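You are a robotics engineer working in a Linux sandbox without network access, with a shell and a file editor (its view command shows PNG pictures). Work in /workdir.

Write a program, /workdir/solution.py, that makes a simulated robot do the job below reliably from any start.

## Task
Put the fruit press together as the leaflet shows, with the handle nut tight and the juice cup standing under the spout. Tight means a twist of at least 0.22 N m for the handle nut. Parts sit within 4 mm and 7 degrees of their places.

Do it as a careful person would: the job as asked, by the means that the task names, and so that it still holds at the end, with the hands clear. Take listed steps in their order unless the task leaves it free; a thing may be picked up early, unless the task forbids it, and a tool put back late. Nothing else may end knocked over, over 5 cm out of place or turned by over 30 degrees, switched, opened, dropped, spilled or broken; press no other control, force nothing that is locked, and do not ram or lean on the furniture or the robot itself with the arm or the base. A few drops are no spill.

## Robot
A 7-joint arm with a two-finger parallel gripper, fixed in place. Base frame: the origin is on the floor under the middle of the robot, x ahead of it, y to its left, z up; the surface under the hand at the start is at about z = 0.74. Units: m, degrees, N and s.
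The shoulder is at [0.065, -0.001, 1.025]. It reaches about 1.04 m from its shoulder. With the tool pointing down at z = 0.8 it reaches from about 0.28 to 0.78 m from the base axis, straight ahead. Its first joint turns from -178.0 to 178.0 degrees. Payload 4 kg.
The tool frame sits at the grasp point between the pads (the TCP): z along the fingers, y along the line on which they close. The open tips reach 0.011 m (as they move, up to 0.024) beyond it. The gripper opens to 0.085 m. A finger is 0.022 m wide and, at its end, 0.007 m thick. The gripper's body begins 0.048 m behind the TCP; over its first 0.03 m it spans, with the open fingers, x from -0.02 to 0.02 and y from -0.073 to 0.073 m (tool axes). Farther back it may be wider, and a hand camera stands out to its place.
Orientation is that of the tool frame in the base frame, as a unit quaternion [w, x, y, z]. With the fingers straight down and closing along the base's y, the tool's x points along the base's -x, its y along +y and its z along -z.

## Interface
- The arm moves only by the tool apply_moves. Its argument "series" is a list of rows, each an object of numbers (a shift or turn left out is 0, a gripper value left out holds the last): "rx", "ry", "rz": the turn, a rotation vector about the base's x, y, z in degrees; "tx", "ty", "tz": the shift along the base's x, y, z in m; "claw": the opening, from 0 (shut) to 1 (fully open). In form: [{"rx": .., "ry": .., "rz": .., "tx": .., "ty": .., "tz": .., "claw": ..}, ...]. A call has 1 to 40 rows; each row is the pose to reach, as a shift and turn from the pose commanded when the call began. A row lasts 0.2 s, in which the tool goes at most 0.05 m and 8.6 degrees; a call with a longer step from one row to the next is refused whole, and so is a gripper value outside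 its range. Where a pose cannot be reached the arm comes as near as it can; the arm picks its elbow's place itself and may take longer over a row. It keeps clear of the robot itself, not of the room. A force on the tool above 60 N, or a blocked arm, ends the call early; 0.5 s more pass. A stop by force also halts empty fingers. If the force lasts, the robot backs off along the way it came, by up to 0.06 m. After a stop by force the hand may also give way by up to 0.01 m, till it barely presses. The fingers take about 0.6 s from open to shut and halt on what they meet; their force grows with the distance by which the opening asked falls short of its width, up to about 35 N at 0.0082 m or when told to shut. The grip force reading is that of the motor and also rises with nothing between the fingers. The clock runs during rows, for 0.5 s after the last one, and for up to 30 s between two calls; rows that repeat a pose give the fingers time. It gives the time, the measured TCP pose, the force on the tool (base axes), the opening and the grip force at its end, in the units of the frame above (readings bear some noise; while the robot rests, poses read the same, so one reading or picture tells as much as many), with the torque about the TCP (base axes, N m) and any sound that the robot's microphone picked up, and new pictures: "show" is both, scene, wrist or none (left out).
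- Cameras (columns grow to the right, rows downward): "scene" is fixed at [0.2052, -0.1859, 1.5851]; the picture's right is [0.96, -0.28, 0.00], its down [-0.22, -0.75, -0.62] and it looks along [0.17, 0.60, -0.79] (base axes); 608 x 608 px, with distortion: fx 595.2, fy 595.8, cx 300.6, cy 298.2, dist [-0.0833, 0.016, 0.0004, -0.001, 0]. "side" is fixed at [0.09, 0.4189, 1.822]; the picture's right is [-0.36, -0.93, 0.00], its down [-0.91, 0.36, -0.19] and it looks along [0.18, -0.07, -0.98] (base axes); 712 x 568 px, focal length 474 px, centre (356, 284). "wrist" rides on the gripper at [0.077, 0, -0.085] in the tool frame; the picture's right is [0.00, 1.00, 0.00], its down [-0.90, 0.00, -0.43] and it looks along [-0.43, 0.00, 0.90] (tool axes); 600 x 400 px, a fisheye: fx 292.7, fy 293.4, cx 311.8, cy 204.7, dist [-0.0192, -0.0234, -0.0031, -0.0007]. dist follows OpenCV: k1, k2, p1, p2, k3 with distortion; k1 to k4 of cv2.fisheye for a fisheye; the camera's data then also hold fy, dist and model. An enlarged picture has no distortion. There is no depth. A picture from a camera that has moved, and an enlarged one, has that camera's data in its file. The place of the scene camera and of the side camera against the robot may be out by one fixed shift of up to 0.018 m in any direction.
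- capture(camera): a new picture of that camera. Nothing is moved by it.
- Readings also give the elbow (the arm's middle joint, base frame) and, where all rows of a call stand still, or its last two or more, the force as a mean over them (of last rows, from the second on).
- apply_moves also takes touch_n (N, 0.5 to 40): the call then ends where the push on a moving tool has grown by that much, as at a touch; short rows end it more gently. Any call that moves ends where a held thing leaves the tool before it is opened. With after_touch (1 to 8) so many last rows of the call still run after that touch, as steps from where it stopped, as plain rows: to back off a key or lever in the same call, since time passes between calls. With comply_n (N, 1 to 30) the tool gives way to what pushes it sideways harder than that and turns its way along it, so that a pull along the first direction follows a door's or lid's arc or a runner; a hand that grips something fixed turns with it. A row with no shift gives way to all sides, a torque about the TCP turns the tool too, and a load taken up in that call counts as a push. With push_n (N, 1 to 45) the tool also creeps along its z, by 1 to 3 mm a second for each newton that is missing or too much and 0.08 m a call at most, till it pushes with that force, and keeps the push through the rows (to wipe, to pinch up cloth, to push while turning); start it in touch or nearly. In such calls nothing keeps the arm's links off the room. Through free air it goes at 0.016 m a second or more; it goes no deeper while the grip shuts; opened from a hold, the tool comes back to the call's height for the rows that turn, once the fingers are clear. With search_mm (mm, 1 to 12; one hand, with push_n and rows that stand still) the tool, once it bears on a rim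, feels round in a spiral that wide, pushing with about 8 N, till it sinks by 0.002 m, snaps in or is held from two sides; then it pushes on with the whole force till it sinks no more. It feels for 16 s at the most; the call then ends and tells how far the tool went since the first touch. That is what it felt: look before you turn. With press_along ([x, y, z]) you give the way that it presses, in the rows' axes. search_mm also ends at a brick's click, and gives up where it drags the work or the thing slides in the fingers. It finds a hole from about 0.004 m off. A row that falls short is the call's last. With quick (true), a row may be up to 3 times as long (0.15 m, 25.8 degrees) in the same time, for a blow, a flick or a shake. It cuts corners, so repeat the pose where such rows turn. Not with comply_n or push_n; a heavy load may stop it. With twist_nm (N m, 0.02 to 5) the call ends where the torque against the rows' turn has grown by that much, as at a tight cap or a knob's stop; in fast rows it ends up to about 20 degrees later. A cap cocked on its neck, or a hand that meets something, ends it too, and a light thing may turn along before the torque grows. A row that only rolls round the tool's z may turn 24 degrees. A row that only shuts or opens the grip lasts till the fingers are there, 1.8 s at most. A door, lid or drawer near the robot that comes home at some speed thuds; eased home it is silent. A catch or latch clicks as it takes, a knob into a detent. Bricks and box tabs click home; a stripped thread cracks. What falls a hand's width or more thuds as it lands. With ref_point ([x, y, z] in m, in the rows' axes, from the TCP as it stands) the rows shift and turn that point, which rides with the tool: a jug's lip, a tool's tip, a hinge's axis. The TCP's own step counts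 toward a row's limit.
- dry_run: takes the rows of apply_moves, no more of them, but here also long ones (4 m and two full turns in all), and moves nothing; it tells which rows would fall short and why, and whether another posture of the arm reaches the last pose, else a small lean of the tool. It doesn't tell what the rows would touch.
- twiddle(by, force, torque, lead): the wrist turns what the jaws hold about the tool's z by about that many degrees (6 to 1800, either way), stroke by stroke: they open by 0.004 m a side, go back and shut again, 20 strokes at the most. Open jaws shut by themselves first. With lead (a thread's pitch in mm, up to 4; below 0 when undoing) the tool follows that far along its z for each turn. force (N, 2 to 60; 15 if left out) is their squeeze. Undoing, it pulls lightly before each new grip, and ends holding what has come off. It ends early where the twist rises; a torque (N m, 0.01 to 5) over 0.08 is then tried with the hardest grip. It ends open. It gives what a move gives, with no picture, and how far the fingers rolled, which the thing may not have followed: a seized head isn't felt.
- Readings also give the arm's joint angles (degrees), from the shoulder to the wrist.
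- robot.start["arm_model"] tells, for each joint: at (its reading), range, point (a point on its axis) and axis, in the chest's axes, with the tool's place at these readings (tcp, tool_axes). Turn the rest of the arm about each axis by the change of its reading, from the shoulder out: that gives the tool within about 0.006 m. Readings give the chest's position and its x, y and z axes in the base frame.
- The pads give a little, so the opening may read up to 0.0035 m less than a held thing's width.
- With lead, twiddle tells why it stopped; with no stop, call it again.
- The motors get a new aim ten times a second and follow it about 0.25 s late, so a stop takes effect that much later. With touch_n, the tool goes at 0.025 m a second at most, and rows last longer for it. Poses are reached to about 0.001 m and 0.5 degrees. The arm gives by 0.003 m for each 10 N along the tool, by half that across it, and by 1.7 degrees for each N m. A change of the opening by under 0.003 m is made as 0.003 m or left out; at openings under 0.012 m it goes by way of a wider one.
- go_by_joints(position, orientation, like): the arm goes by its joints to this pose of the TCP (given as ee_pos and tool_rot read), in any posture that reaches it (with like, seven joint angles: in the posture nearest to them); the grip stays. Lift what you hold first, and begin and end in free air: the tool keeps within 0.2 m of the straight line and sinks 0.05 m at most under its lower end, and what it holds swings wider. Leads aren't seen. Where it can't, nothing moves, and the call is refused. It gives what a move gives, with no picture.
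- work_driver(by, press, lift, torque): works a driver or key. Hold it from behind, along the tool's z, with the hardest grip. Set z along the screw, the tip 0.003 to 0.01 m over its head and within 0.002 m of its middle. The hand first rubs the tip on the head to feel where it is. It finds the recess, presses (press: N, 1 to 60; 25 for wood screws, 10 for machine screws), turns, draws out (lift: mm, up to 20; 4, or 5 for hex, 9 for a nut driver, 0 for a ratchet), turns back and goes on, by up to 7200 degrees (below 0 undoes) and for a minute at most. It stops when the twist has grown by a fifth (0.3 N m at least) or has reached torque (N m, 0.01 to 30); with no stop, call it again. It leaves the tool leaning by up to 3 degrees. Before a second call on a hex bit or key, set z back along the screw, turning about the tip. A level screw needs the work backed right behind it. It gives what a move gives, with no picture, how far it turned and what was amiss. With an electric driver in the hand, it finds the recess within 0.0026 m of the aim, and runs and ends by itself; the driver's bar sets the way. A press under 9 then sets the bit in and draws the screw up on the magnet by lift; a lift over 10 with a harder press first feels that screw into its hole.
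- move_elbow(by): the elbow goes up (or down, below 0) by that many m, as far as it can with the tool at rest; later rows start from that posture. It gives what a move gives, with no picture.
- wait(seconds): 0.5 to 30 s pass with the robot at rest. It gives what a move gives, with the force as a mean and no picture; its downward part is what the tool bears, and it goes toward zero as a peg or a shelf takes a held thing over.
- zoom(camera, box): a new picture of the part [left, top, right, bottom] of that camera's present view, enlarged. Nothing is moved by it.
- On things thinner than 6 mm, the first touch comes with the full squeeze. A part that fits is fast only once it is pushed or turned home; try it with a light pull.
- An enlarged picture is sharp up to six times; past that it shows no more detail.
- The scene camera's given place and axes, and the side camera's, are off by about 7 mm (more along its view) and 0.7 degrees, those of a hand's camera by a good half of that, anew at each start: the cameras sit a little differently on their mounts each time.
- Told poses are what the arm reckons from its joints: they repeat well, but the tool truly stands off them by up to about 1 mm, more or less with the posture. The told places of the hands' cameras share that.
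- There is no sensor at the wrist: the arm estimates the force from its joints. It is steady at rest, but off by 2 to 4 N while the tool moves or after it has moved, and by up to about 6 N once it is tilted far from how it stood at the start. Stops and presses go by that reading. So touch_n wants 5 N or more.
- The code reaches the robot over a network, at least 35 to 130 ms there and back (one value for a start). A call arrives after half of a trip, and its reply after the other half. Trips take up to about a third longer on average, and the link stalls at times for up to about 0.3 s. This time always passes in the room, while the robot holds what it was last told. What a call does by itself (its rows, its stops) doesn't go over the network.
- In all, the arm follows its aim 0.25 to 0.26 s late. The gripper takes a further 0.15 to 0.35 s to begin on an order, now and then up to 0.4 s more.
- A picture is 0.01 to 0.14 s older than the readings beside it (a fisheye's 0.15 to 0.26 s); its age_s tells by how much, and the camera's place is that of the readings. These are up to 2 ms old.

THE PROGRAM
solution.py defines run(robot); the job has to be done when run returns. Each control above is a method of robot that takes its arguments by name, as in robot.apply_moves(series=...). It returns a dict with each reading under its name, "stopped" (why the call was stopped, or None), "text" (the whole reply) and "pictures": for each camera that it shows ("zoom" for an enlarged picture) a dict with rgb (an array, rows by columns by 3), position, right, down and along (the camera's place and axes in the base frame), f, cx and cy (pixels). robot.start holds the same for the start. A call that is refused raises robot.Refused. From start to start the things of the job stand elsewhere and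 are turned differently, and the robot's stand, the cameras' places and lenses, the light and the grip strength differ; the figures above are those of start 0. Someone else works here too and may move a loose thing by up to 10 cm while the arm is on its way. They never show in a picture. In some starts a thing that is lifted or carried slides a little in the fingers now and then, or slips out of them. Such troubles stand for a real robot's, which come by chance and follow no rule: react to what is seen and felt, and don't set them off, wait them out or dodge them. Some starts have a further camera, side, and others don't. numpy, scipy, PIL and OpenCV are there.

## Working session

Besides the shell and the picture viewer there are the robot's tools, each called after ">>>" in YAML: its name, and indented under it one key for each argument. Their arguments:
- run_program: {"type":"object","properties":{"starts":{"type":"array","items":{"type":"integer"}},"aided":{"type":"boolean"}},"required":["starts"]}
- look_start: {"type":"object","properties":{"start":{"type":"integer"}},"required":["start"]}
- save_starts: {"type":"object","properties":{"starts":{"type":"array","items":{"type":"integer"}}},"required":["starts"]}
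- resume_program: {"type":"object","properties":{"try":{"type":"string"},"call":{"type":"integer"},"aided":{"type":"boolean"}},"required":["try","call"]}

Start 0 reads:
time_s: 0.0
ee_pos: [0.1223, 0.3557, 1.0976]
tool_rot: [0.0, 0.0, 1.0, -0.001]
contact_force: [0.0, 0.0, 0.0]
moment: [0.0, 0.0, 0.0]
finger_gap: 0.0851
gripper_force: 0.0
joint angles: [79.0, 6.7, -1.0, 89.8, 0.2, 83.5, 100.0]
elbow: [0.075, 0.047, 1.4428]
chest position: [-0.0, -0.0001, 1.025]
chest axes: [[1.0, 0.0, 0.0], [0.0, 1.0, 0.0], [0.0, 0.0, 1.0]]
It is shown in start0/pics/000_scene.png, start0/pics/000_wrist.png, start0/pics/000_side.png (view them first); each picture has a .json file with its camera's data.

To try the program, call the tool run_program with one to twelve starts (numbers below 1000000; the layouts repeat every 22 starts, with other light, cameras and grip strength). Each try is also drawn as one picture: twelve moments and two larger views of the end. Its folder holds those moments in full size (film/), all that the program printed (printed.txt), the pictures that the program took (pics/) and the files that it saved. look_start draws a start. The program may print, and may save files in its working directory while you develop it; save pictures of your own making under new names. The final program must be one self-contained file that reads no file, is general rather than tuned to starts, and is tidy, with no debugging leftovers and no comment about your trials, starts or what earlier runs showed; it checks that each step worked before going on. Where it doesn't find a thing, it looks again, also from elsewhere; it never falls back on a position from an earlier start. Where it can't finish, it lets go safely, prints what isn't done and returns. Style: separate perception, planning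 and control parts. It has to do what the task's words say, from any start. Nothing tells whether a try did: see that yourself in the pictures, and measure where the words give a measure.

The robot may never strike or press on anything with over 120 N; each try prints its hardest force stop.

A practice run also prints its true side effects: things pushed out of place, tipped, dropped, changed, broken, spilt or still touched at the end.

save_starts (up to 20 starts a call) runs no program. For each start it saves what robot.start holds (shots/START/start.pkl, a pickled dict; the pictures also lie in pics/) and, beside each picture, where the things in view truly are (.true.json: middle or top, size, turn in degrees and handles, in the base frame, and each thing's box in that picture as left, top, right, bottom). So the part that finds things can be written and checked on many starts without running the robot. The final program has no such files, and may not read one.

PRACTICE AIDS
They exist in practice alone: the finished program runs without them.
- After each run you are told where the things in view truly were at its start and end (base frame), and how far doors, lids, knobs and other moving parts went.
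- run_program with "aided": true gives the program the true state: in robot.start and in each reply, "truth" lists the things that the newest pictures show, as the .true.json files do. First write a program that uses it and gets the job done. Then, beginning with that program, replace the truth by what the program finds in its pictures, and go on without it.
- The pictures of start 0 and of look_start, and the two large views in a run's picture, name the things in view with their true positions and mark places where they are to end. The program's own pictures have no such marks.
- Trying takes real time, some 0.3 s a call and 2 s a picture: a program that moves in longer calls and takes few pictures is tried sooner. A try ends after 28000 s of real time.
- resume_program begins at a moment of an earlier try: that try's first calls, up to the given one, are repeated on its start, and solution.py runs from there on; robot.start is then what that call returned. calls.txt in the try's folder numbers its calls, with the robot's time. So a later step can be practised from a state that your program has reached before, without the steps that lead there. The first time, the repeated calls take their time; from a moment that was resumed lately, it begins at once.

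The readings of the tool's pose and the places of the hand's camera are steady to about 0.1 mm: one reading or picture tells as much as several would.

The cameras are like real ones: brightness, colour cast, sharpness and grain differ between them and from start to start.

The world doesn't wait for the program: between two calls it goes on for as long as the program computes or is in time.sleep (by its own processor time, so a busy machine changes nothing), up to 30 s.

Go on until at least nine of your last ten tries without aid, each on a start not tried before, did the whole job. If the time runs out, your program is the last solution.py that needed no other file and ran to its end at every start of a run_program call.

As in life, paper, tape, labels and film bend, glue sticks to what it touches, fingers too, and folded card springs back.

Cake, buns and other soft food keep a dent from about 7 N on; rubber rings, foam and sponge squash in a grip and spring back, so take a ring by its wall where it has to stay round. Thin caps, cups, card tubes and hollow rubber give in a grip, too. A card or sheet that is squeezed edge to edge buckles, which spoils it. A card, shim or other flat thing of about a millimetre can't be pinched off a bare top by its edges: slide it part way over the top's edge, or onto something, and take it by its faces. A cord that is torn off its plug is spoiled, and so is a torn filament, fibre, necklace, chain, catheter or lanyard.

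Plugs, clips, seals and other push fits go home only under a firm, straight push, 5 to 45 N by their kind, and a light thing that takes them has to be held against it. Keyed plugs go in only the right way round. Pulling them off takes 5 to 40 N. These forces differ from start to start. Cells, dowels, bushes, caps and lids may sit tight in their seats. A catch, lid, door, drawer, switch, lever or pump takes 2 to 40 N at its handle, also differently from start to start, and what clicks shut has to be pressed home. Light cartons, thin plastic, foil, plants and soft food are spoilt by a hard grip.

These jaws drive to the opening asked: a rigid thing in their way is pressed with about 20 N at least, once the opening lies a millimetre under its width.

```bash
cd /workdir; ls -laR . | head -100; cat start0/pics/*.json; nproc; free -g; python3 -c "import cv2, scipy, numpy; print(cv2.__version__, scipy.__version__, numpy.__version__)"
```

```text
.:
total 16
drwxr-xr-x  4 agent agent 4096 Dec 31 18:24 .
drwxr-xr-x 22 root  root  4096 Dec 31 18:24 ..
drwxr-xr-x  2 agent agent 4096 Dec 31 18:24 pics
drwxr-xr-x  3 agent agent 4096 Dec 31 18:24 start0

./pics:
total 8
drwxr-xr-x 2 agent agent 4096 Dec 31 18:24 .
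drwxr-xr-x 4 agent agent 4096 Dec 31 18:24 ..

./start0:
total 12
drwxr-xr-x 3 agent agent 4096 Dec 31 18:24 .
drwxr-xr-x 4 agent agent 4096 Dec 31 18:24 ..
drwxr-xr-x 2 agent agent 4096 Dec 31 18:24 pics

./start0/pics:
total 1484
drwxr-xr-x 2 agent agent   4096 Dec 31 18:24 .
drwxr-xr-x 3 agent agent   4096 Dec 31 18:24 ..
-rw-r--r-- 1 agent agent    275 Jan  1  1970 000_scene.json
-rw-r--r-- 1 agent agent 532584 Jan  1  1970 000_scene.png
-rw-r--r-- 1 agent agent    194 Jan  1  1970 000_side.json
-rw-r--r-- 1 agent agent 626714 Jan  1  1970 000_side.png
-rw-r--r-- 1 agent agent    276 Jan  1  1970 000_wrist.json
-rw-r--r-- 1 agent agent 331567 Jan  1  1970 000_wrist.png
{"position": [0.2052, -0.1859, 1.5851], "right": [0.9614, -0.275, 0.0], "down": [-0.2159, -0.7548, -0.6194], "along": [0.1703, 0.5955, -0.7851], "f": 595.2, "cx": 300.6, "cy": 298.2, "fy": 595.8, "dist": [-0.0833, 0.016, 0.0004, -0.001, 0], "model": "radial", "age_s": 0.093}{"position": [0.09, 0.4189, 1.822], "right": [-0.3649, -0.931, 0.0], "down": [-0.9144, 0.3584, -0.1884], "along": [0.1755, -0.0688, -0.9821], "f": 473.5, "cx": 356.0, "cy": 284.0, "age_s": 0.06}{"position": [0.0453, 0.3556, 1.1823], "right": [-0.0023, 1.0, -0.0013], "down": [0.9024, 0.0027, 0.4308], "along": [0.4308, -0.0002, -0.9024], "f": 292.7, "cx": 311.8, "cy": 204.7, "fy": 293.4, "dist": [-0.0192, -0.0234, -0.0031, -0.0007], "model": "fisheye", "age_s": 0.222}2
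               total        used        free      shared  buff/cache   available
Mem:               3           0           3           0           0           3
Swap:              0           0           0
4.12.0 1.16.1 2.3.5
```

View /workdir/start0/pics/000_scene.png

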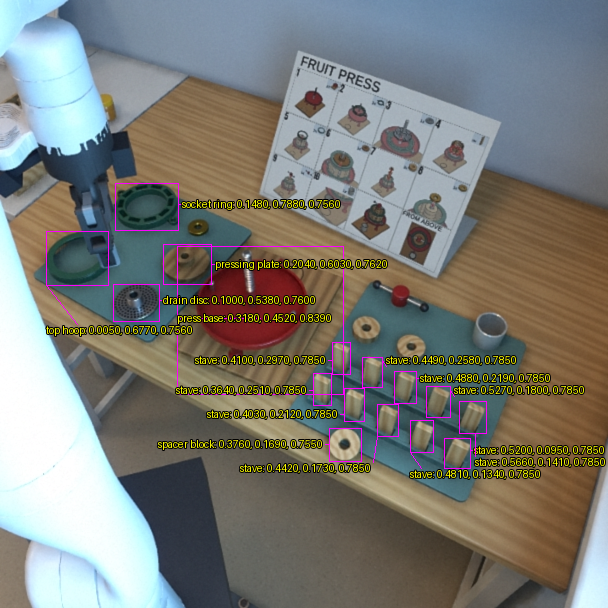

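View /workdir/start0/pics/000_wrist.png

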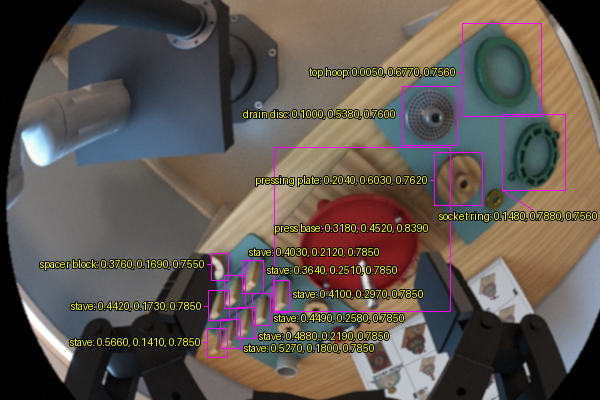

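View /workdir/start0/pics/000_side.png

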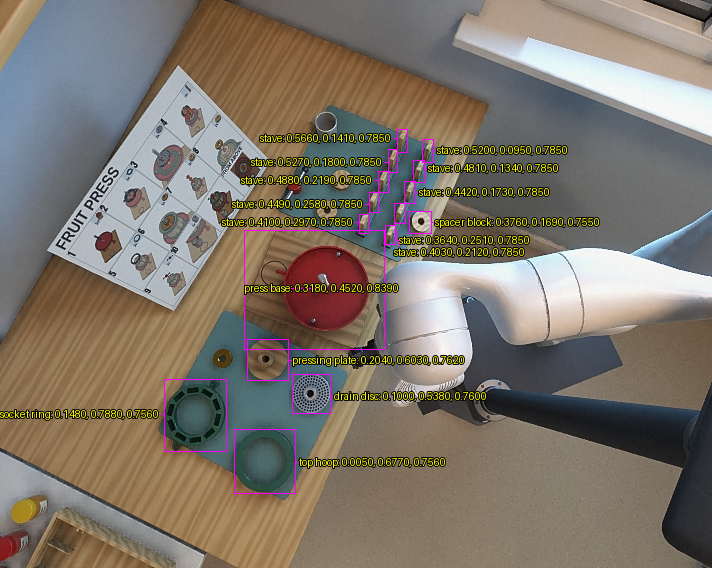

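>>> save_starts:
  starts: [0,1,2,3,4,5,6,7,8,9,10,11,12,13,14,15,16,17,18,19]

```text
shots/0: start.pkl, pics/000_scene.true.json, pics/000_wrist.true.json, pics/000_side.true.json
shots/1: start.pkl, pics/000_scene.true.json, pics/000_wrist.true.json, pics/000_side.true.json
shots/2: start.pkl, pics/000_scene.true.json, pics/000_wrist.true.json, pics/000_side.true.json
shots/3: start.pkl, pics/000_scene.true.json, pics/000_wrist.true.json, pics/000_side.true.json
shots/4: start.pkl, pics/000_scene.true.json, pics/000_wrist.true.json, pics/000_side.true.json
shots/5: start.pkl, pics/000_scene.true.json, pics/000_wrist.true.json, pics/000_side.true.json
shots/6: start.pkl, pics/000_scene.true.json, pics/000_wrist.true.json, pics/000_side.true.json
shots/7: start.pkl, pics/000_scene.true.json, pics/000_wrist.true.json, pics/000_side.true.json
shots/8: start.pkl, pics/000_scene.true.json, pics/000_wrist.true.json, pics/000_side.true.json
shots/9: start.pkl, pics/000_scene.true.json, pics/000_wrist.true.json, pics/000_side.true.json
shots/10: start.pkl, pics/000_scene.true.json, pics/000_wrist.true.json, pics/000_side.true.json
shots/11: start.pkl, pics/000_scene.true.json, pics/000_wrist.true.json, pics/000_side.true.json
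shots/12: start.pkl, pics/000_scene.true.json, pics/000_wrist.true.json, pics/000_side.true.json
shots/13: start.pkl, pics/000_scene.true.json, pics/000_wrist.true.json, pics/000_side.true.json
shots/14: start.pkl, pics/000_scene.true.json, pics/000_wrist.true.json, pics/000_side.true.json
shots/15: start.pkl, pics/000_scene.true.json, pics/000_wrist.true.json, pics/000_side.true.json
shots/16: start.pkl, pics/000_scene.true.json, pics/000_wrist.true.json, pics/000_side.true.json
shots/17: start.pkl, pics/000_scene.true.json, pics/000_wrist.true.json, pics/000_side.true.json
shots/18: start.pkl, pics/000_scene.true.json, pics/000_wrist.true.json, pics/000_side.true.json
shots/19: start.pkl, pics/000_scene.true.json, pics/000_wrist.true.json, pics/000_side.true.json
```

```bash
cd /workdir; cat > solution.py <<'EOF'
import numpy as np
from PIL import Image
def run(robot):
    s = robot.start
    for k, v in s.items():
        if k != 'pictures':
            print(k, ':', v)
    for k, p in s['pictures'].items():
        print(k, {a: b for a, b in p.items() if a != 'rgb'})
    print([m for m in dir(robot) if not m.startswith('_')])
    r = robot.zoom(camera='scene', box=[255, 40, 505, 290])
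    print(r['text'])
    print({a: b for a, b in r['pictures']['zoom'].items() if a != 'rgb'}, r['pictures']['zoom']['rgb'].shape)
    for x, y in [(275,60),(355,80),(420,110),(265,115),(340,130),(405,150),(255,150),(325,170),(385,185)]:
        robot.zoom(camera='scene', box=[x, y, x+100, y+100])
EOF
```

```text
(no output)
```

>>> run_program:
  starts: [0]
  aided: true

```text
start 0: the program ran to its end; ended at 1 s after 10 calls; force stops 0; side effects: none; picture: runs/002_start0/film.png
truly, at the start (base frame, m): press base middle [0.318, 0.452, 0.839], turned 139.0 degrees; socket ring middle [0.148, 0.788, 0.756], turned -50.0 degrees; top hoop middle [0.005, 0.677, 0.756], turned 0.0 degrees; stave middle [0.364, 0.251, 0.785], turned -45.0 degrees; stave middle [0.403, 0.212, 0.785], turned -45.0 degrees; stave middle [0.442, 0.173, 0.785], turned -45.0 degrees; stave middle [0.481, 0.134, 0.785], turned -45.0 degrees; stave middle [0.52, 0.095, 0.785], turned -45.0 degrees; stave middle [0.41, 0.297, 0.785], turned -45.0 degrees; stave middle [0.449, 0.258, 0.785], turned -45.0 degrees; stave middle [0.488, 0.219, 0.785], turned -45.0 degrees; stave middle [0.527, 0.18, 0.785], turned -45.0 degrees; stave middle [0.566, 0.141, 0.785], turned -45.0 degrees; drain disc middle [0.1, 0.538, 0.76], turned -32.0 degrees; pressing plate middle [0.204, 0.603, 0.762], turned 133.0 degrees; spacer block middle [0.376, 0.169, 0.755], turned -40.0 degrees
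truly, at the end (base frame, m): press base middle [0.318, 0.452, 0.839], turned 139.0 degrees; socket ring middle [0.148, 0.788, 0.756], turned -50.0 degrees; top hoop middle [0.005, 0.677, 0.756], turned 0.0 degrees; stave middle [0.364, 0.251, 0.785], turned -45.0 degrees; stave middle [0.403, 0.212, 0.785], turned -45.0 degrees; stave middle [0.442, 0.173, 0.785], turned -45.0 degrees; stave middle [0.481, 0.134, 0.785], turned -45.0 degrees; stave middle [0.52, 0.095, 0.785], turned -45.0 degrees; stave middle [0.41, 0.297, 0.785], turned -45.0 degrees; stave middle [0.449, 0.258, 0.785], turned -45.0 degrees; stave middle [0.488, 0.219, 0.785], turned -45.0 degrees; stave middle [0.527, 0.18, 0.785], turned -45.0 degrees; stave middle [0.566, 0.141, 0.785], turned -45.0 degrees; drain disc middle [0.1, 0.538, 0.76], turned -32.0 degrees; pressing plate middle [0.204, 0.603, 0.762], turned 133.0 degrees; spacer block middle [0.376, 0.169, 0.755], turned -40.0 degrees
], 'size': [0.024, 0.01, 0.075], 'yaw': -45.0, 'tilt': 0, 'foot_top_z': [0.748, 0.823]}, {'name': 'drain disc', 'centre': [0.1, 0.538, 0.76], 'size': [0.084, 0.084, 0.024], 'yaw': -32.0, 'tilt': 0, 'foot_top_z': [0.748, 0.772]}, {'name': 'pressing plate', 'centre': [0.204, 0.603, 0.762], 'size': [0.089, 0.089, 0.028], 'yaw': 133.0, 'tilt': 0, 'foot_top_z': [0.748, 0.776]}, {'name': 'spacer block', 'centre': [0.376, 0.169, 0.755], 'size': [0.047, 0.047, 0.016], 'yaw': -40.0, 'tilt': 19, 'foot_top_z': [0.739, 0.771]}]
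arm_model : {'at': [78.98, 6.75, -1.04, 89.77, 0.15, 83.54, 100.03], 'range': [[-175.0, 175.0], [-126.0, 126.0], [-175.0, 175.0], [2.0, 145.0], [-175.0, 175.0], [-117.0, 117.0], [-175.0, 175.0]], 'point': [[0.06, 0.0, -0.1284], [0.0653, -0.001, 0.0], [0.0763, 0.022, 0.2089], [0.0747, 0.0474, 0.4179], [0.1043, 0.2524, 0.3942], [0.1224, 0.3561, 0.3822], [0.1223, 0.356, 0.2148]], 'axis': [[0.0, 0.0, 1.0], [-0.9815, 0.1912, 0.0], [-0.0225, -0.1153, -0.9931], [-0.9848, 0.1736, 0.0021], [-0.1722, -0.9785, 0.1134], [-0.9849, 0.1733, -0.0005], [-0.0004, 0.0009, 1.0]], 'slides': [False, False, False, False, False, False, False], 'tcp': [0.1223, 0.3559, 0.0727], 'tool_axes': [[-1.0, -0.0008, -0.0004], [-0.0008, 1.0, -0.0009], [0.0004, -0.0009, -1.0]]}
scene {'position': array([ 0.2052, -0.1859,  1.5851]), 'right': array([ 0.9614, -0.275 ,  0.    ]), 'down': array([-0.2159, -0.7548, -0.6194]), 'along': array([ 0.1703,  0.5955, -0.7851]), 'f': 595.2, 'cx': 300.6, 'cy': 298.2, 'fy': 595.8, 'dist': array([-0.0833,  0.016 ,  0.0004, -0.001 ,  0.    ]), 'model': 'radial', 'age_s': 0.093}
wrist {'position': array([0.0453, 0.3556, 1.1823]), 'right': array([-0.0023,  1.    , -0.0013]), 'down': array([0.9024, 0.0027, 0.4308]), 'along': array([ 4.308e-01, -2.000e-04, -9.024e-01]), 'f': 292.7, 'cx': 311.8, 'cy': 204.7, 'fy': 293.4, 'dist': array([-0.0192, -0.0234, -0.0031, -0.0007]), 'model': 'fisheye', 'age_s': 0.222}
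side {'position': array([0.09  , 0.4189, 1.822 ]), 'right': array([-0.3649, -0.931 ,  0.    ]), 'down': array([-0.9144,  0.3584, -0.1884]), 'along': array([ 0.1755, -0.0688, -0.9821]), 'f': 473.5, 'cx': 356.0, 'cy': 284.0, 'age_s': 0.06}
['Refused', 'start']
2.37 times; it has an f, cx and cy of its own
{'position': array([ 0.2052, -0.1859,  1.5851]), 'right': array([ 0.9614, -0.275 ,  0.    ]), 'down': array([-0.2159, -0.7548, -0.6194]), 'along': array([ 0.1703,  0.5955, -0.7851]), 'f': 1408.9, 'cx': 109.9, 'cy': 627.2, 'age_s': 0.097} (608, 608, 3)
```

```bash
cd /workdir; ls -R runs/002_start0 | head -60; cat runs/002_start0/printed.txt | head -30; cat runs/002_start0/calls.txt; ls shots/0 shots/0/pics; cat shots/0/pics/*.true.json | head -c 6000
```

```text
runs/002_start0:
calls.txt
film
film.png
pics
printed.txt
solution.py

runs/002_start0/film:
00_0s.png
01_0s.png
02_0s.png
03_0s.png
04_0s.png
05_0s.png
06_1s.png
07_1s.png
08_1s.png
09_1s.png
10_1s.png
11_1s.png

runs/002_start0/pics:
000_scene.json
000_scene.png
000_side.json
000_side.png
000_wrist.json
000_wrist.png
001_zoom.json
001_zoom.png
002_zoom.json
002_zoom.png
003_zoom.json
003_zoom.png
004_zoom.json
004_zoom.png
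005_zoom.json
005_zoom.png
006_zoom.json
006_zoom.png
007_zoom.json
007_zoom.png
008_zoom.json
008_zoom.png
009_zoom.json
009_zoom.png
010_zoom.json
010_zoom.png
stopped : None
text : time_s: 0.0
ee_pos: [0.1223, 0.3557, 1.0976]
tool_rot: [0.0, 0.0, 1.0, -0.001]
contact_force: [0.0, 0.0, 0.0]
moment: [0.0, 0.0, 0.0]
finger_gap: 0.0851
gripper_force: 0.0
joint angles: [79.0, 6.7, -1.0, 89.8, 0.2, 83.5, 100.0]
elbow: [0.075, 0.047, 1.4428]
chest position: [-0.0, -0.0001, 1.025]
chest axes: [[1.0, 0.0, 0.0], [0.0, 1.0, 0.0], [0.0, 0.0, 1.0]]
time_s : 0.0
ee_pos : [0.1223, 0.3557, 1.0976]
tool_rot : [0.0, 0.0, 1.0, -0.001]
contact_force : [0.0, 0.0, 0.0]
moment : [0.0, 0.0, 0.0]
finger_gap : 0.0851
gripper_force : 0.0
joint angles : [79.0, 6.7, -1.0, 89.8, 0.2, 83.5, 100.0]
elbow : [0.075, 0.047, 1.4428]
chest position : [-0.0, -0.0001, 1.025]
chest axes : [[1.0, 0.0, 0.0], [0.0, 1.0, 0.0], [0.0, 0.0, 1.0]]
truth : [{'name': 'press base', 'centre': [0.318, 0.452, 0.839], 'size': [0.2, 0.268, 0.198], 'yaw': 139.0, 'tilt': 0, 'foot_top_z': [0.74, 0.938]}, {'name': 'socket ring', 'centre': [0.148, 0.788, 0.756], 'size': [0.17, 0.131, 0.016], 'yaw': -50.0, 'tilt': 0, 'foot_top_z': [0.748, 0.764]}, {'name': 'top hoop', 'centre': [0.005, 0.677, 0.756], 'size': [0.126, 0.126, 0.017], 'yaw': 0.0, 'tilt': 0, 'foot_top_z': [0.748, 0.765]}, {'name': 'stave', 'centre': [0.364, 0.251, 0.785], 'size': [0.024, 0.01, 0.075], 'yaw': -45.0, 'tilt': 0, 'foot_top_z': [0.748, 0.823]}, {'name': 'stave', 'centre': [0.403, 0.212, 0.785], 'size': [0.024, 0.01, 0.075], 'yaw': -45.0, 'tilt': 0, 'foot_top_z': [0.748, 0.823]}, {'name': 'stave', 'centre': [0.442, 0.173, 0.785], 'size': [0.024, 0.01, 0.075], 'yaw': -45.0, 'tilt': 0, 'foot_top_z': [0.748, 0.823]}, {'name': 'stave', 'centre': [0.481, 0.134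, 0.785], 'size': [0.024, 0.01, 0.075], 'yaw': -45.0, 'tilt': 0, 'foot_top_z': [0.748, 0.823]}, {'name': 'stave', 'centre': [0.52, 0.095, 0.785], 'size': [0.024, 0.01, 0.075], 'yaw': -45.0, 'tilt': 0, 'foot_top_z': [0.748, 0.823]}, {'name': 'stave', 'centre': [0.41, 0.297, 0.785], 'size': [0.024, 0.01, 0.075], 'yaw': -45.0, 'tilt': 0, 'foot_top_z': [0.748, 0.823]}, {'name': 'stave', 'centre': [0.449, 0.258, 0.785], 'size': [0.024, 0.01, 0.075], 'yaw': -45.0, 'tilt': 0, 'foot_top_z': [0.748, 0.823]}, {'name': 'stave', 'centre': [0.488, 0.219, 0.785], 'size': [0.024, 0.01, 0.075], 'yaw': -45.0, 'tilt': 0, 'foot_top_z': [0.748, 0.823]}, {'name': 'stave', 'centre': [0.527, 0.18, 0.785], 'size': [0.024, 0.01, 0.075], 'yaw': -45.0, 'tilt': 0, 'foot_top_z': [0.748, 0.823]}, {'name': 'stave', 'centre': [0.566, 0.141, 0.785], 'size': [0.024, 0.01, 0.075], 'yaw': -45.0, 'tilt': 0, 'foot_top_z': [0.748, 0.823]}, {'name': 'drain disc', 'centre': [0.1, 0.538, 0.76], 'size': [0.084, 0.084, 0.024], 'yaw': -32.0, 'tilt': 0, 'foot_top_z': [0.748, 0.772]}, {'name': 'pressing plate', 'centre': [0.204, 0.603, 0.762], 'size': [0.089, 0.089, 0.028], 'yaw': 133.0, 'tilt': 0, 'foot_top_z': [0.748, 0.776]}, {'name': 'spacer block', 'centre': [0.376, 0.169, 0.755], 'size': [0.047, 0.047, 0.016], 'yaw': -40.0, 'tilt': 19, 'foot_top_z': [0.739, 0.771]}]
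arm_model : {'at': [78.98, 6.75, -1.04, 89.77, 0.15, 83.54, 100.03], 'range': [[-175.0, 175.0], [-126.0, 126.0], [-175.0, 175.0], [2.0, 145.0], [-175.0, 175.0], [-117.0, 117.0], [-175.0, 175.0]], 'point': [[0.06, 0.0, -0.1284], [0.0653, -0.001, 0.0], [0.0763, 0.022, 0.2089], [0.0747, 0.0474, 0.4179], [0.1043, 0.2524, 0.3942], [0.1224, 0.3561, 0.3822], [0.1223, 0.356, 0.2148]], 'axis': [[0.0, 0.0, 1.0], [-0.9815, 0.1912, 0.0], [-0.0225, -0.1153, -0.9931], [-0.9848, 0.1736, 0.0021], [-0.1722, -0.9785, 0.1134], [-0.9849, 0.1733, -0.0005], [-0.0004, 0.0009, 1.0]], 'slides': [False, False, False, False, False, False, False], 'tcp': [0.1223, 0.3559, 0.0727], 'tool_axes': [[-1.0, -0.0008, -0.0004], [-0.0008, 1.0, -0.0009], [0.0004, -0.0009, -1.0]]}
scene {'position': array([ 0.2052, -0.1859,  1.5851]), 'right': array([ 0.9614, -0.275 ,  0.    ]), 'down': array([-0.2159, -0.7548, -0.6194]), 'along': array([ 0.1703,  0.5955, -0.7851]), 'f': 595.2, 'cx': 300.6, 'cy': 298.2, 'fy': 595.8, 'dist': array([-0.0833,  0.016 ,  0.0004, -0.001 ,  0.    ]), 'model': 'radial', 'age_s': 0.093}
wrist {'position': array([0.0453, 0.3556, 1.1823]), 'right': array([-0.0023,  1.    , -0.0013]), 'down': array([0.9024, 0.0027, 0.4308]), 'along': array([ 4.308e-01, -2.000e-04, -9.024e-01]), 'f': 292.7, 'cx': 311.8, 'cy': 204.7, 'fy': 293.4, 'dist': array([-0.0192, -0.0234, -0.0031, -0.0007]), 'model': 'fisheye', 'age_s': 0.222}
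side {'position': array([0.09  , 0.4189, 1.822 ]), 'right': array([-0.3649, -0.931 ,  0.    ]), 'down': array([-0.9144,  0.3584, -0.1884]), 'along': array([ 0.1755, -0.0688, -0.9821]), 'f': 473.5, 'cx': 356.0, 'cy': 284.0, 'age_s': 0.06}
['Refused', 'start']
2.37 times; it has an f, cx and cy of its own
1 0.1 s zoom
2 0.2 s zoom
3 0.2 s zoom
4 0.3 s zoom
5 0.4 s zoom
6 0.5 s zoom
7 0.6 s zoom
8 0.7 s zoom
9 0.7 s zoom
10 0.8 s zoom
shots/0:
pics
start.pkl

shots/0/pics:
000_scene.json
000_scene.png
000_scene.true.json
000_side.json
000_side.png
000_side.true.json
000_wrist.json
000_wrist.png
000_wrist.true.json
{"time_s": 0.0, "things": [{"name": "press base", "centre": [0.318, 0.452, 0.839], "size": [0.2, 0.268, 0.198], "yaw": 139.0, "tilt": 0, "foot_top_z": [0.74, 0.938], "box": [177, 246, 343, 394]}, {"name": "socket ring", "centre": [0.148, 0.788, 0.756], "size": [0.17, 0.131, 0.016], "yaw": -50.0, "tilt": 0, "foot_top_z": [0.748, 0.764], "box": [115, 183, 178, 230]}, {"name": "top hoop", "centre": [0.005, 0.677, 0.756], "size": [0.126, 0.126, 0.017], "yaw": 0.0, "tilt": 0, "foot_top_z": [0.748, 0.765], "box": [46, 231, 108, 285]}, {"name": "stave", "centre": [0.364, 0.251, 0.785], "size": [0.024, 0.01, 0.075], "yaw": -45.0, "tilt": 0, "foot_top_z": [0.748, 0.823], "box": [313, 373, 331, 405]}, {"name": "stave", "centre": [0.403, 0.212, 0.785], "size": [0.024, 0.01, 0.075], "yaw": -45.0, "tilt": 0, "foot_top_z": [0.748, 0.823], "box": [344, 388, 364, 421]}, {"name": "stave", "centre": [0.442, 0.173, 0.785], "size": [0.024, 0.01, 0.075], "yaw": -45.0, "tilt": 0, "foot_top_z": [0.748, 0.823], "box": [377, 404, 398, 436]}, {"name": "stave", "centre": [0.481, 0.134, 0.785], "size": [0.024, 0.01, 0.075], "yaw": -45.0, "tilt": 0, "foot_top_z": [0.748, 0.823], "box": [410,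 420, 433, 452]}, {"name": "stave", "centre": [0.52, 0.095, 0.785], "size": [0.024, 0.01, 0.075], "yaw": -45.0, "tilt": 0, "foot_top_z": [0.748, 0.823], "box": [444, 438, 470, 468]}, {"name": "stave", "centre": [0.41, 0.297, 0.785], "size": [0.024, 0.01, 0.075], "yaw": -45.0, "tilt": 0, "foot_top_z": [0.748, 0.823], "box": [332, 342, 350, 374]}, {"name": "stave", "centre": [0.449, 0.258, 0.785], "size": [0.024, 0.01, 0.075], "yaw": -45.0, "tilt": 0, "foot_top_z": [0.748, 0.823], "box": [362, 357, 382, 387]}, {"name": "stave", "centre": [0.488, 0.219, 0.785], "size": [0.024, 0.01, 0.075], "yaw": -45.0, "tilt": 0, "foot_top_z": [0.748, 0.823], "box": [394, 371, 416, 403]}, {"name": "stave", "centre": [0.527, 0.18, 0.785], "size": [0.024, 0.01, 0.075], "yaw": -45.0, "tilt": 0, "foot_top_z": [0.748, 0.823], "box": [426, 386, 450, 417]}, {"name": "stave", "centre": [0.566, 0.141, 0.785], "size": [0.024, 0.01, 0.075], "yaw": -45.0, "tilt": 0, "foot_top_z": [0.748, 0.823], "box": [459, 401, 486, 433]}, {"name": "drain disc", "centre": [0.1, 0.538, 0.76], "size": [0.084, 0.084, 0.024], "yaw": -32.0, "tilt": 0, "foot_top_z": [0.748, 0.772], "box": [113, 284, 159, 321]}, {"name": "pressing plate", "centre": [0.204, 0.603, 0.762], "size": [0.089, 0.089, 0.028], "yaw": 133.0, "tilt": 0, "foot_top_z": [0.748, 0.776], "box": [163, 244, 211, 284]}, {"name": "spacer block", "centre": [0.376, 0.169, 0.755], "size": [0.047, 0.047, 0.016], "yaw": -40.0, "tilt": 19, "foot_top_z": [0.739, 0.771], "box": [329, 428, 361, 461]}]}{"time_s": 0.0, "things": [{"name": "press base", "centre": [0.318, 0.452, 0.839], "size": [0.2, 0.268, 0.198], "yaw": 139.0, "tilt": 0, "foot_top_z": [0.74, 0.938], "box": [244, 230, 384, 349]}, {"name": "socket ring", "centre": [0.148, 0.788, 0.756], "size": [0.17, 0.131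, 0.016], "yaw": -50.0, "tilt": 0, "foot_top_z": [0.748, 0.764], "box": [164, 379, 226, 451]}, {"name": "top hoop", "centre": [0.005, 0.677, 0.756], "size": [0.126, 0.126, 0.017], "yaw": 0.0, "tilt": 0, "foot_top_z": [0.748, 0.765], "box": [234, 429, 295, 493]}, {"name": "stave", "centre": [0.364, 0.251, 0.785], "size": [0.024, 0.01, 0.075], "yaw": -45.0, "tilt": 0, "foot_top_z": [0.748, 0.823], "box": [385, 225, 395, 244]}, {"name": "stave", "centre": [0.403, 0.212, 0.785], "size": [0.024, 0.01, 0.075], "yaw": -45.0, "tilt": 0, "foot_top_z": [0.748, 0.823], "box": [394, 203, 405, 223]}, {"name": "stave", "centre": [0.442, 0.173, 0.785], "size": [0.024, 0.01, 0.075], "yaw": -45.0, "tilt": 0, "foot_top_z": [0.748, 0.823], "box": [404, 181, 415, 203]}, {"name": "stave", "centre": [0.481, 0.134, 0.785], "size": [0.024, 0.01, 0.075], "yaw": -45.0, "tilt": 0, "foot_top_z": [0.748, 0.823], "box": [413, 160, 424, 182]}, {"name": "stave", "centre": [0.52, 0.095, 0.785], "size": [0.024, 0.01, 0.075], "yaw": -45.0, "tilt": 0, "foot_top_z": [0.748, 0.823], "box": [422, 139, 433, 162]}, {"name": "stave", "centre": [0.41, 0.297, 0.785], "size": [0.024, 0.01, 0.075], "yaw": -45.0, "tilt": 0, "foot_top_z": [0.748, 0.823], "box": [359, 214, 368, 233]}, {"name": "stave", "centre": [0.449, 0.258, 0.785], "size": [0.024, 0.01, 0.075], "yaw": -45.0, "tilt": 0, "foot_top_z": [0.748, 0.823], "box": [369, 192, 378, 212]}, {"name": "stave", "centre": [0.488, 0.219, 0.785], "size": [0.024, 0.01, 0.075], "yaw": -45.0, "tilt": 0, "foot_top_z": [0.748, 0.823], "box": [378, 171, 388, 192]}, {"name": "stave", "centre": [0.527, 0.18, 0.785], "size": [0.024, 0.01, 0.075], "yaw": -45.0, "tilt": 0, "foot_top_z": [0.748, 0.823], "box": [388, 149, 397, 172]}, {"name": "stave", "centre": [0.566, 0.141, 0.785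], "size": [0.024, 0.01, 0.075], "yaw": -45.0, "tilt": 0, "foot_top_z": [0.748, 0.823], "box": [397, 129, 407, 152]}, {"name": "drain disc", "centre": [0.1, 0.538, 0.76], "size": [0.084, 0.084, 0.024], "yaw": -32.0, "tilt": 0, "foot_top_z": [0.748, 0.772], "box": [292, 374, 330, 413]}, {"name": "pressing plate", "centre": [0.204, 0.603, 0.762], "size": [0.089, 0.089, 0.028], "yaw": 133.0, "tilt": 0, "foot_top_z": [0.748, 0.776], "box": [247, 339, 288, 380]}, {"name": "spacer block", "centre": [0.376, 0.169, 0.755], "size": [0.047, 0.047, 0.016], "yaw": -40.0, "tilt": 19, "foot_top_z": [0.739, 0.771], "box": [409, 211, 431, 233]}]}{"time_s": 0.0, "things": [{"name": "press base", "centre": [0.318, 0.452, 0.839], "size": [0.2, 0.268, 0.198], "yaw": 139.0, "tilt": 0, "foot_top_z": [0.74, 0.938], "box": [274, 147, 450, 311]}, {"name": "socket ring", "centre": [0.148, 0.788, 0.756], "size": [0.17, 0.131, 0.016], "yaw": -50.0, "tilt": 0, "foot_top_z": [0.748, 0.764], "box": [502, 114, 565, 190]}, {"name": "top hoop", "centre": [0.005, 0.677, 0.756], "size": [0.126, 0.126, 0.017], "yaw": 0.0, "tilt": 0, "foot_top_z": [0.748, 0.765], "box": [462, 23, 541, 116]}, {"name": "stave", "centre": [0.364, 0.25
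```

View /workdir/runs/002_start0/pics/001_zoom.png

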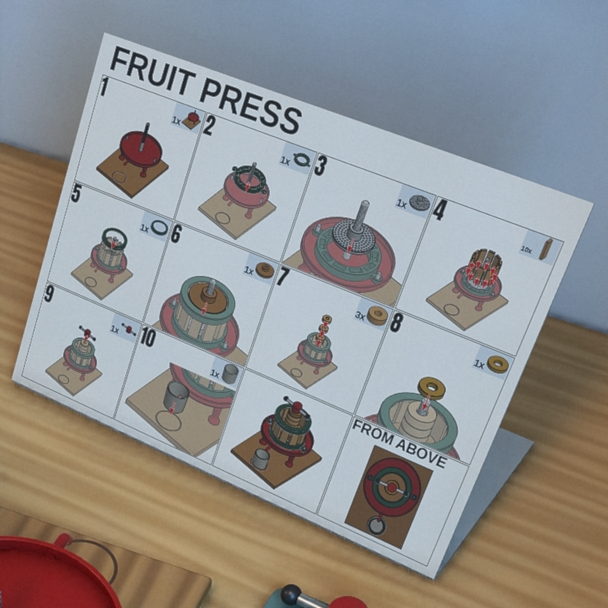

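View /workdir/runs/002_start0/film.png

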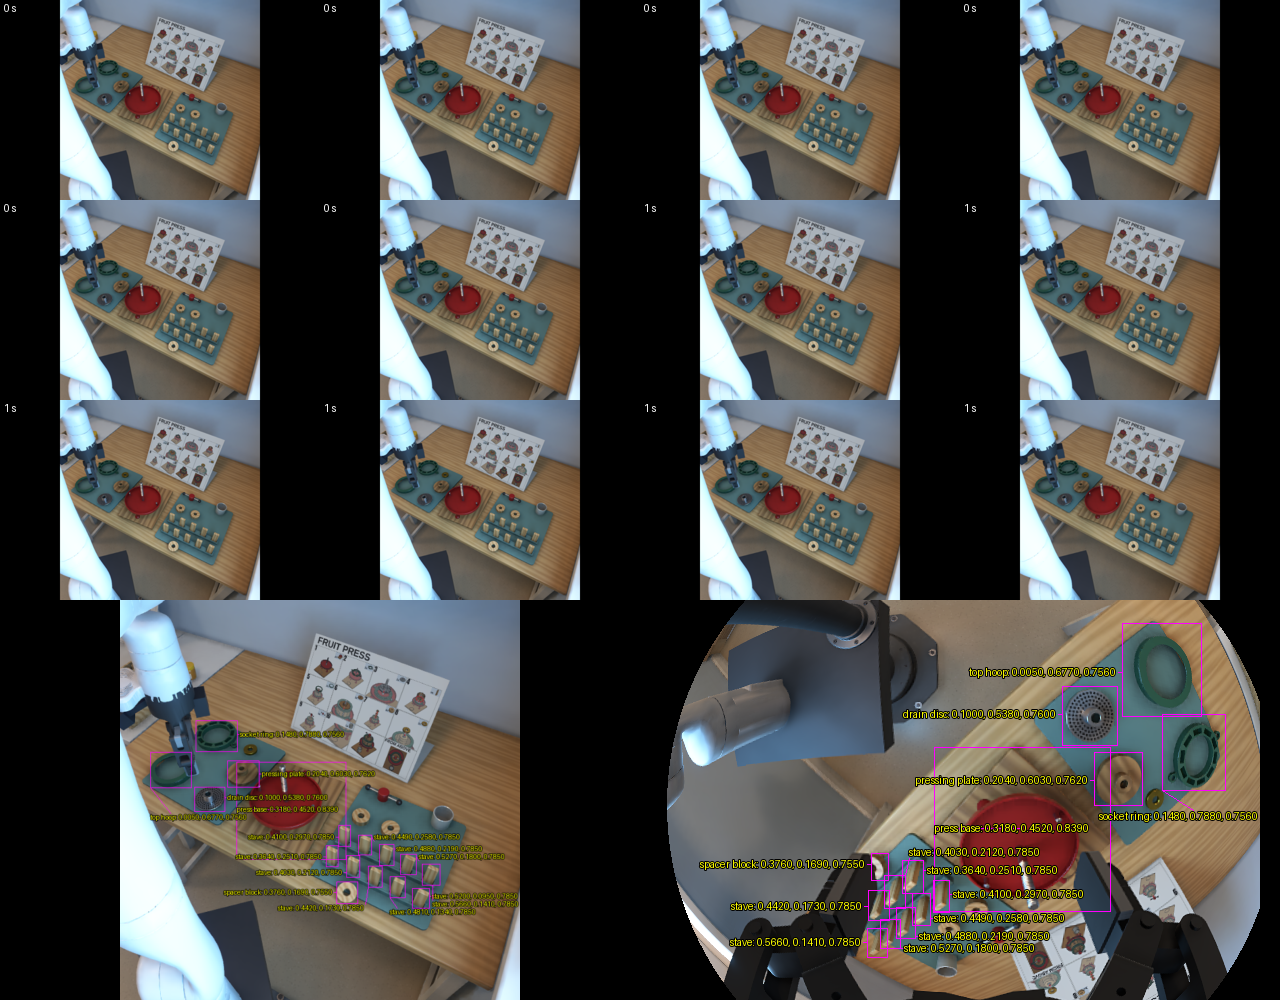

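```bash
cd /workdir; mkdir -p work; cat > work/mont.py <<'EOF'
import sys
from PIL import Image, ImageDraw
def mont(files, out, cols=3, size=None, labels=None):
    ims=[Image.open(f).convert('RGB') if isinstance(f,str) else Image.fromarray(f) for f in files]
    if size: ims=[i.resize((size,int(i.height*size/i.width)),Image.LANCZOS) for i in ims]
    w=max(i.width for i in ims); h=max(i.height for i in ims)
    rows=(len(ims)+cols-1)//cols
    M=Image.new('RGB',(w*cols,h*rows))
    d=ImageDraw.Draw(M)
    for k,i in enumerate(ims):
        M.paste(i,((k%cols)*w,(k//cols)*h))
        if labels: d.text(((k%cols)*w+3,(k//cols)*h+3),str(labels[k]),fill=(255,255,0))
    M.save(out)
if __name__=='__main__':
    mont(sys.argv[4:],sys.argv[1],int(sys.argv[2]),int(sys.argv[3]) or None, labels=[f[-28:] for f in sys.argv[4:]])
EOF
python3 work/mont.py work/m.png 3 0 runs/002_start0/pics/00[2-7]_zoom.png;python3 work/mont.py work/m2.png 3 0 runs/002_start0/pics/00[89]_zoom.png runs/002_start0/pics/010_zoom.png; python3 work/mont.py work/m3.png 5 400 $(for i in $(seq 0 19); do echo shots/$i/pics/000_scene.png; done)
```

```text
(no output)
```

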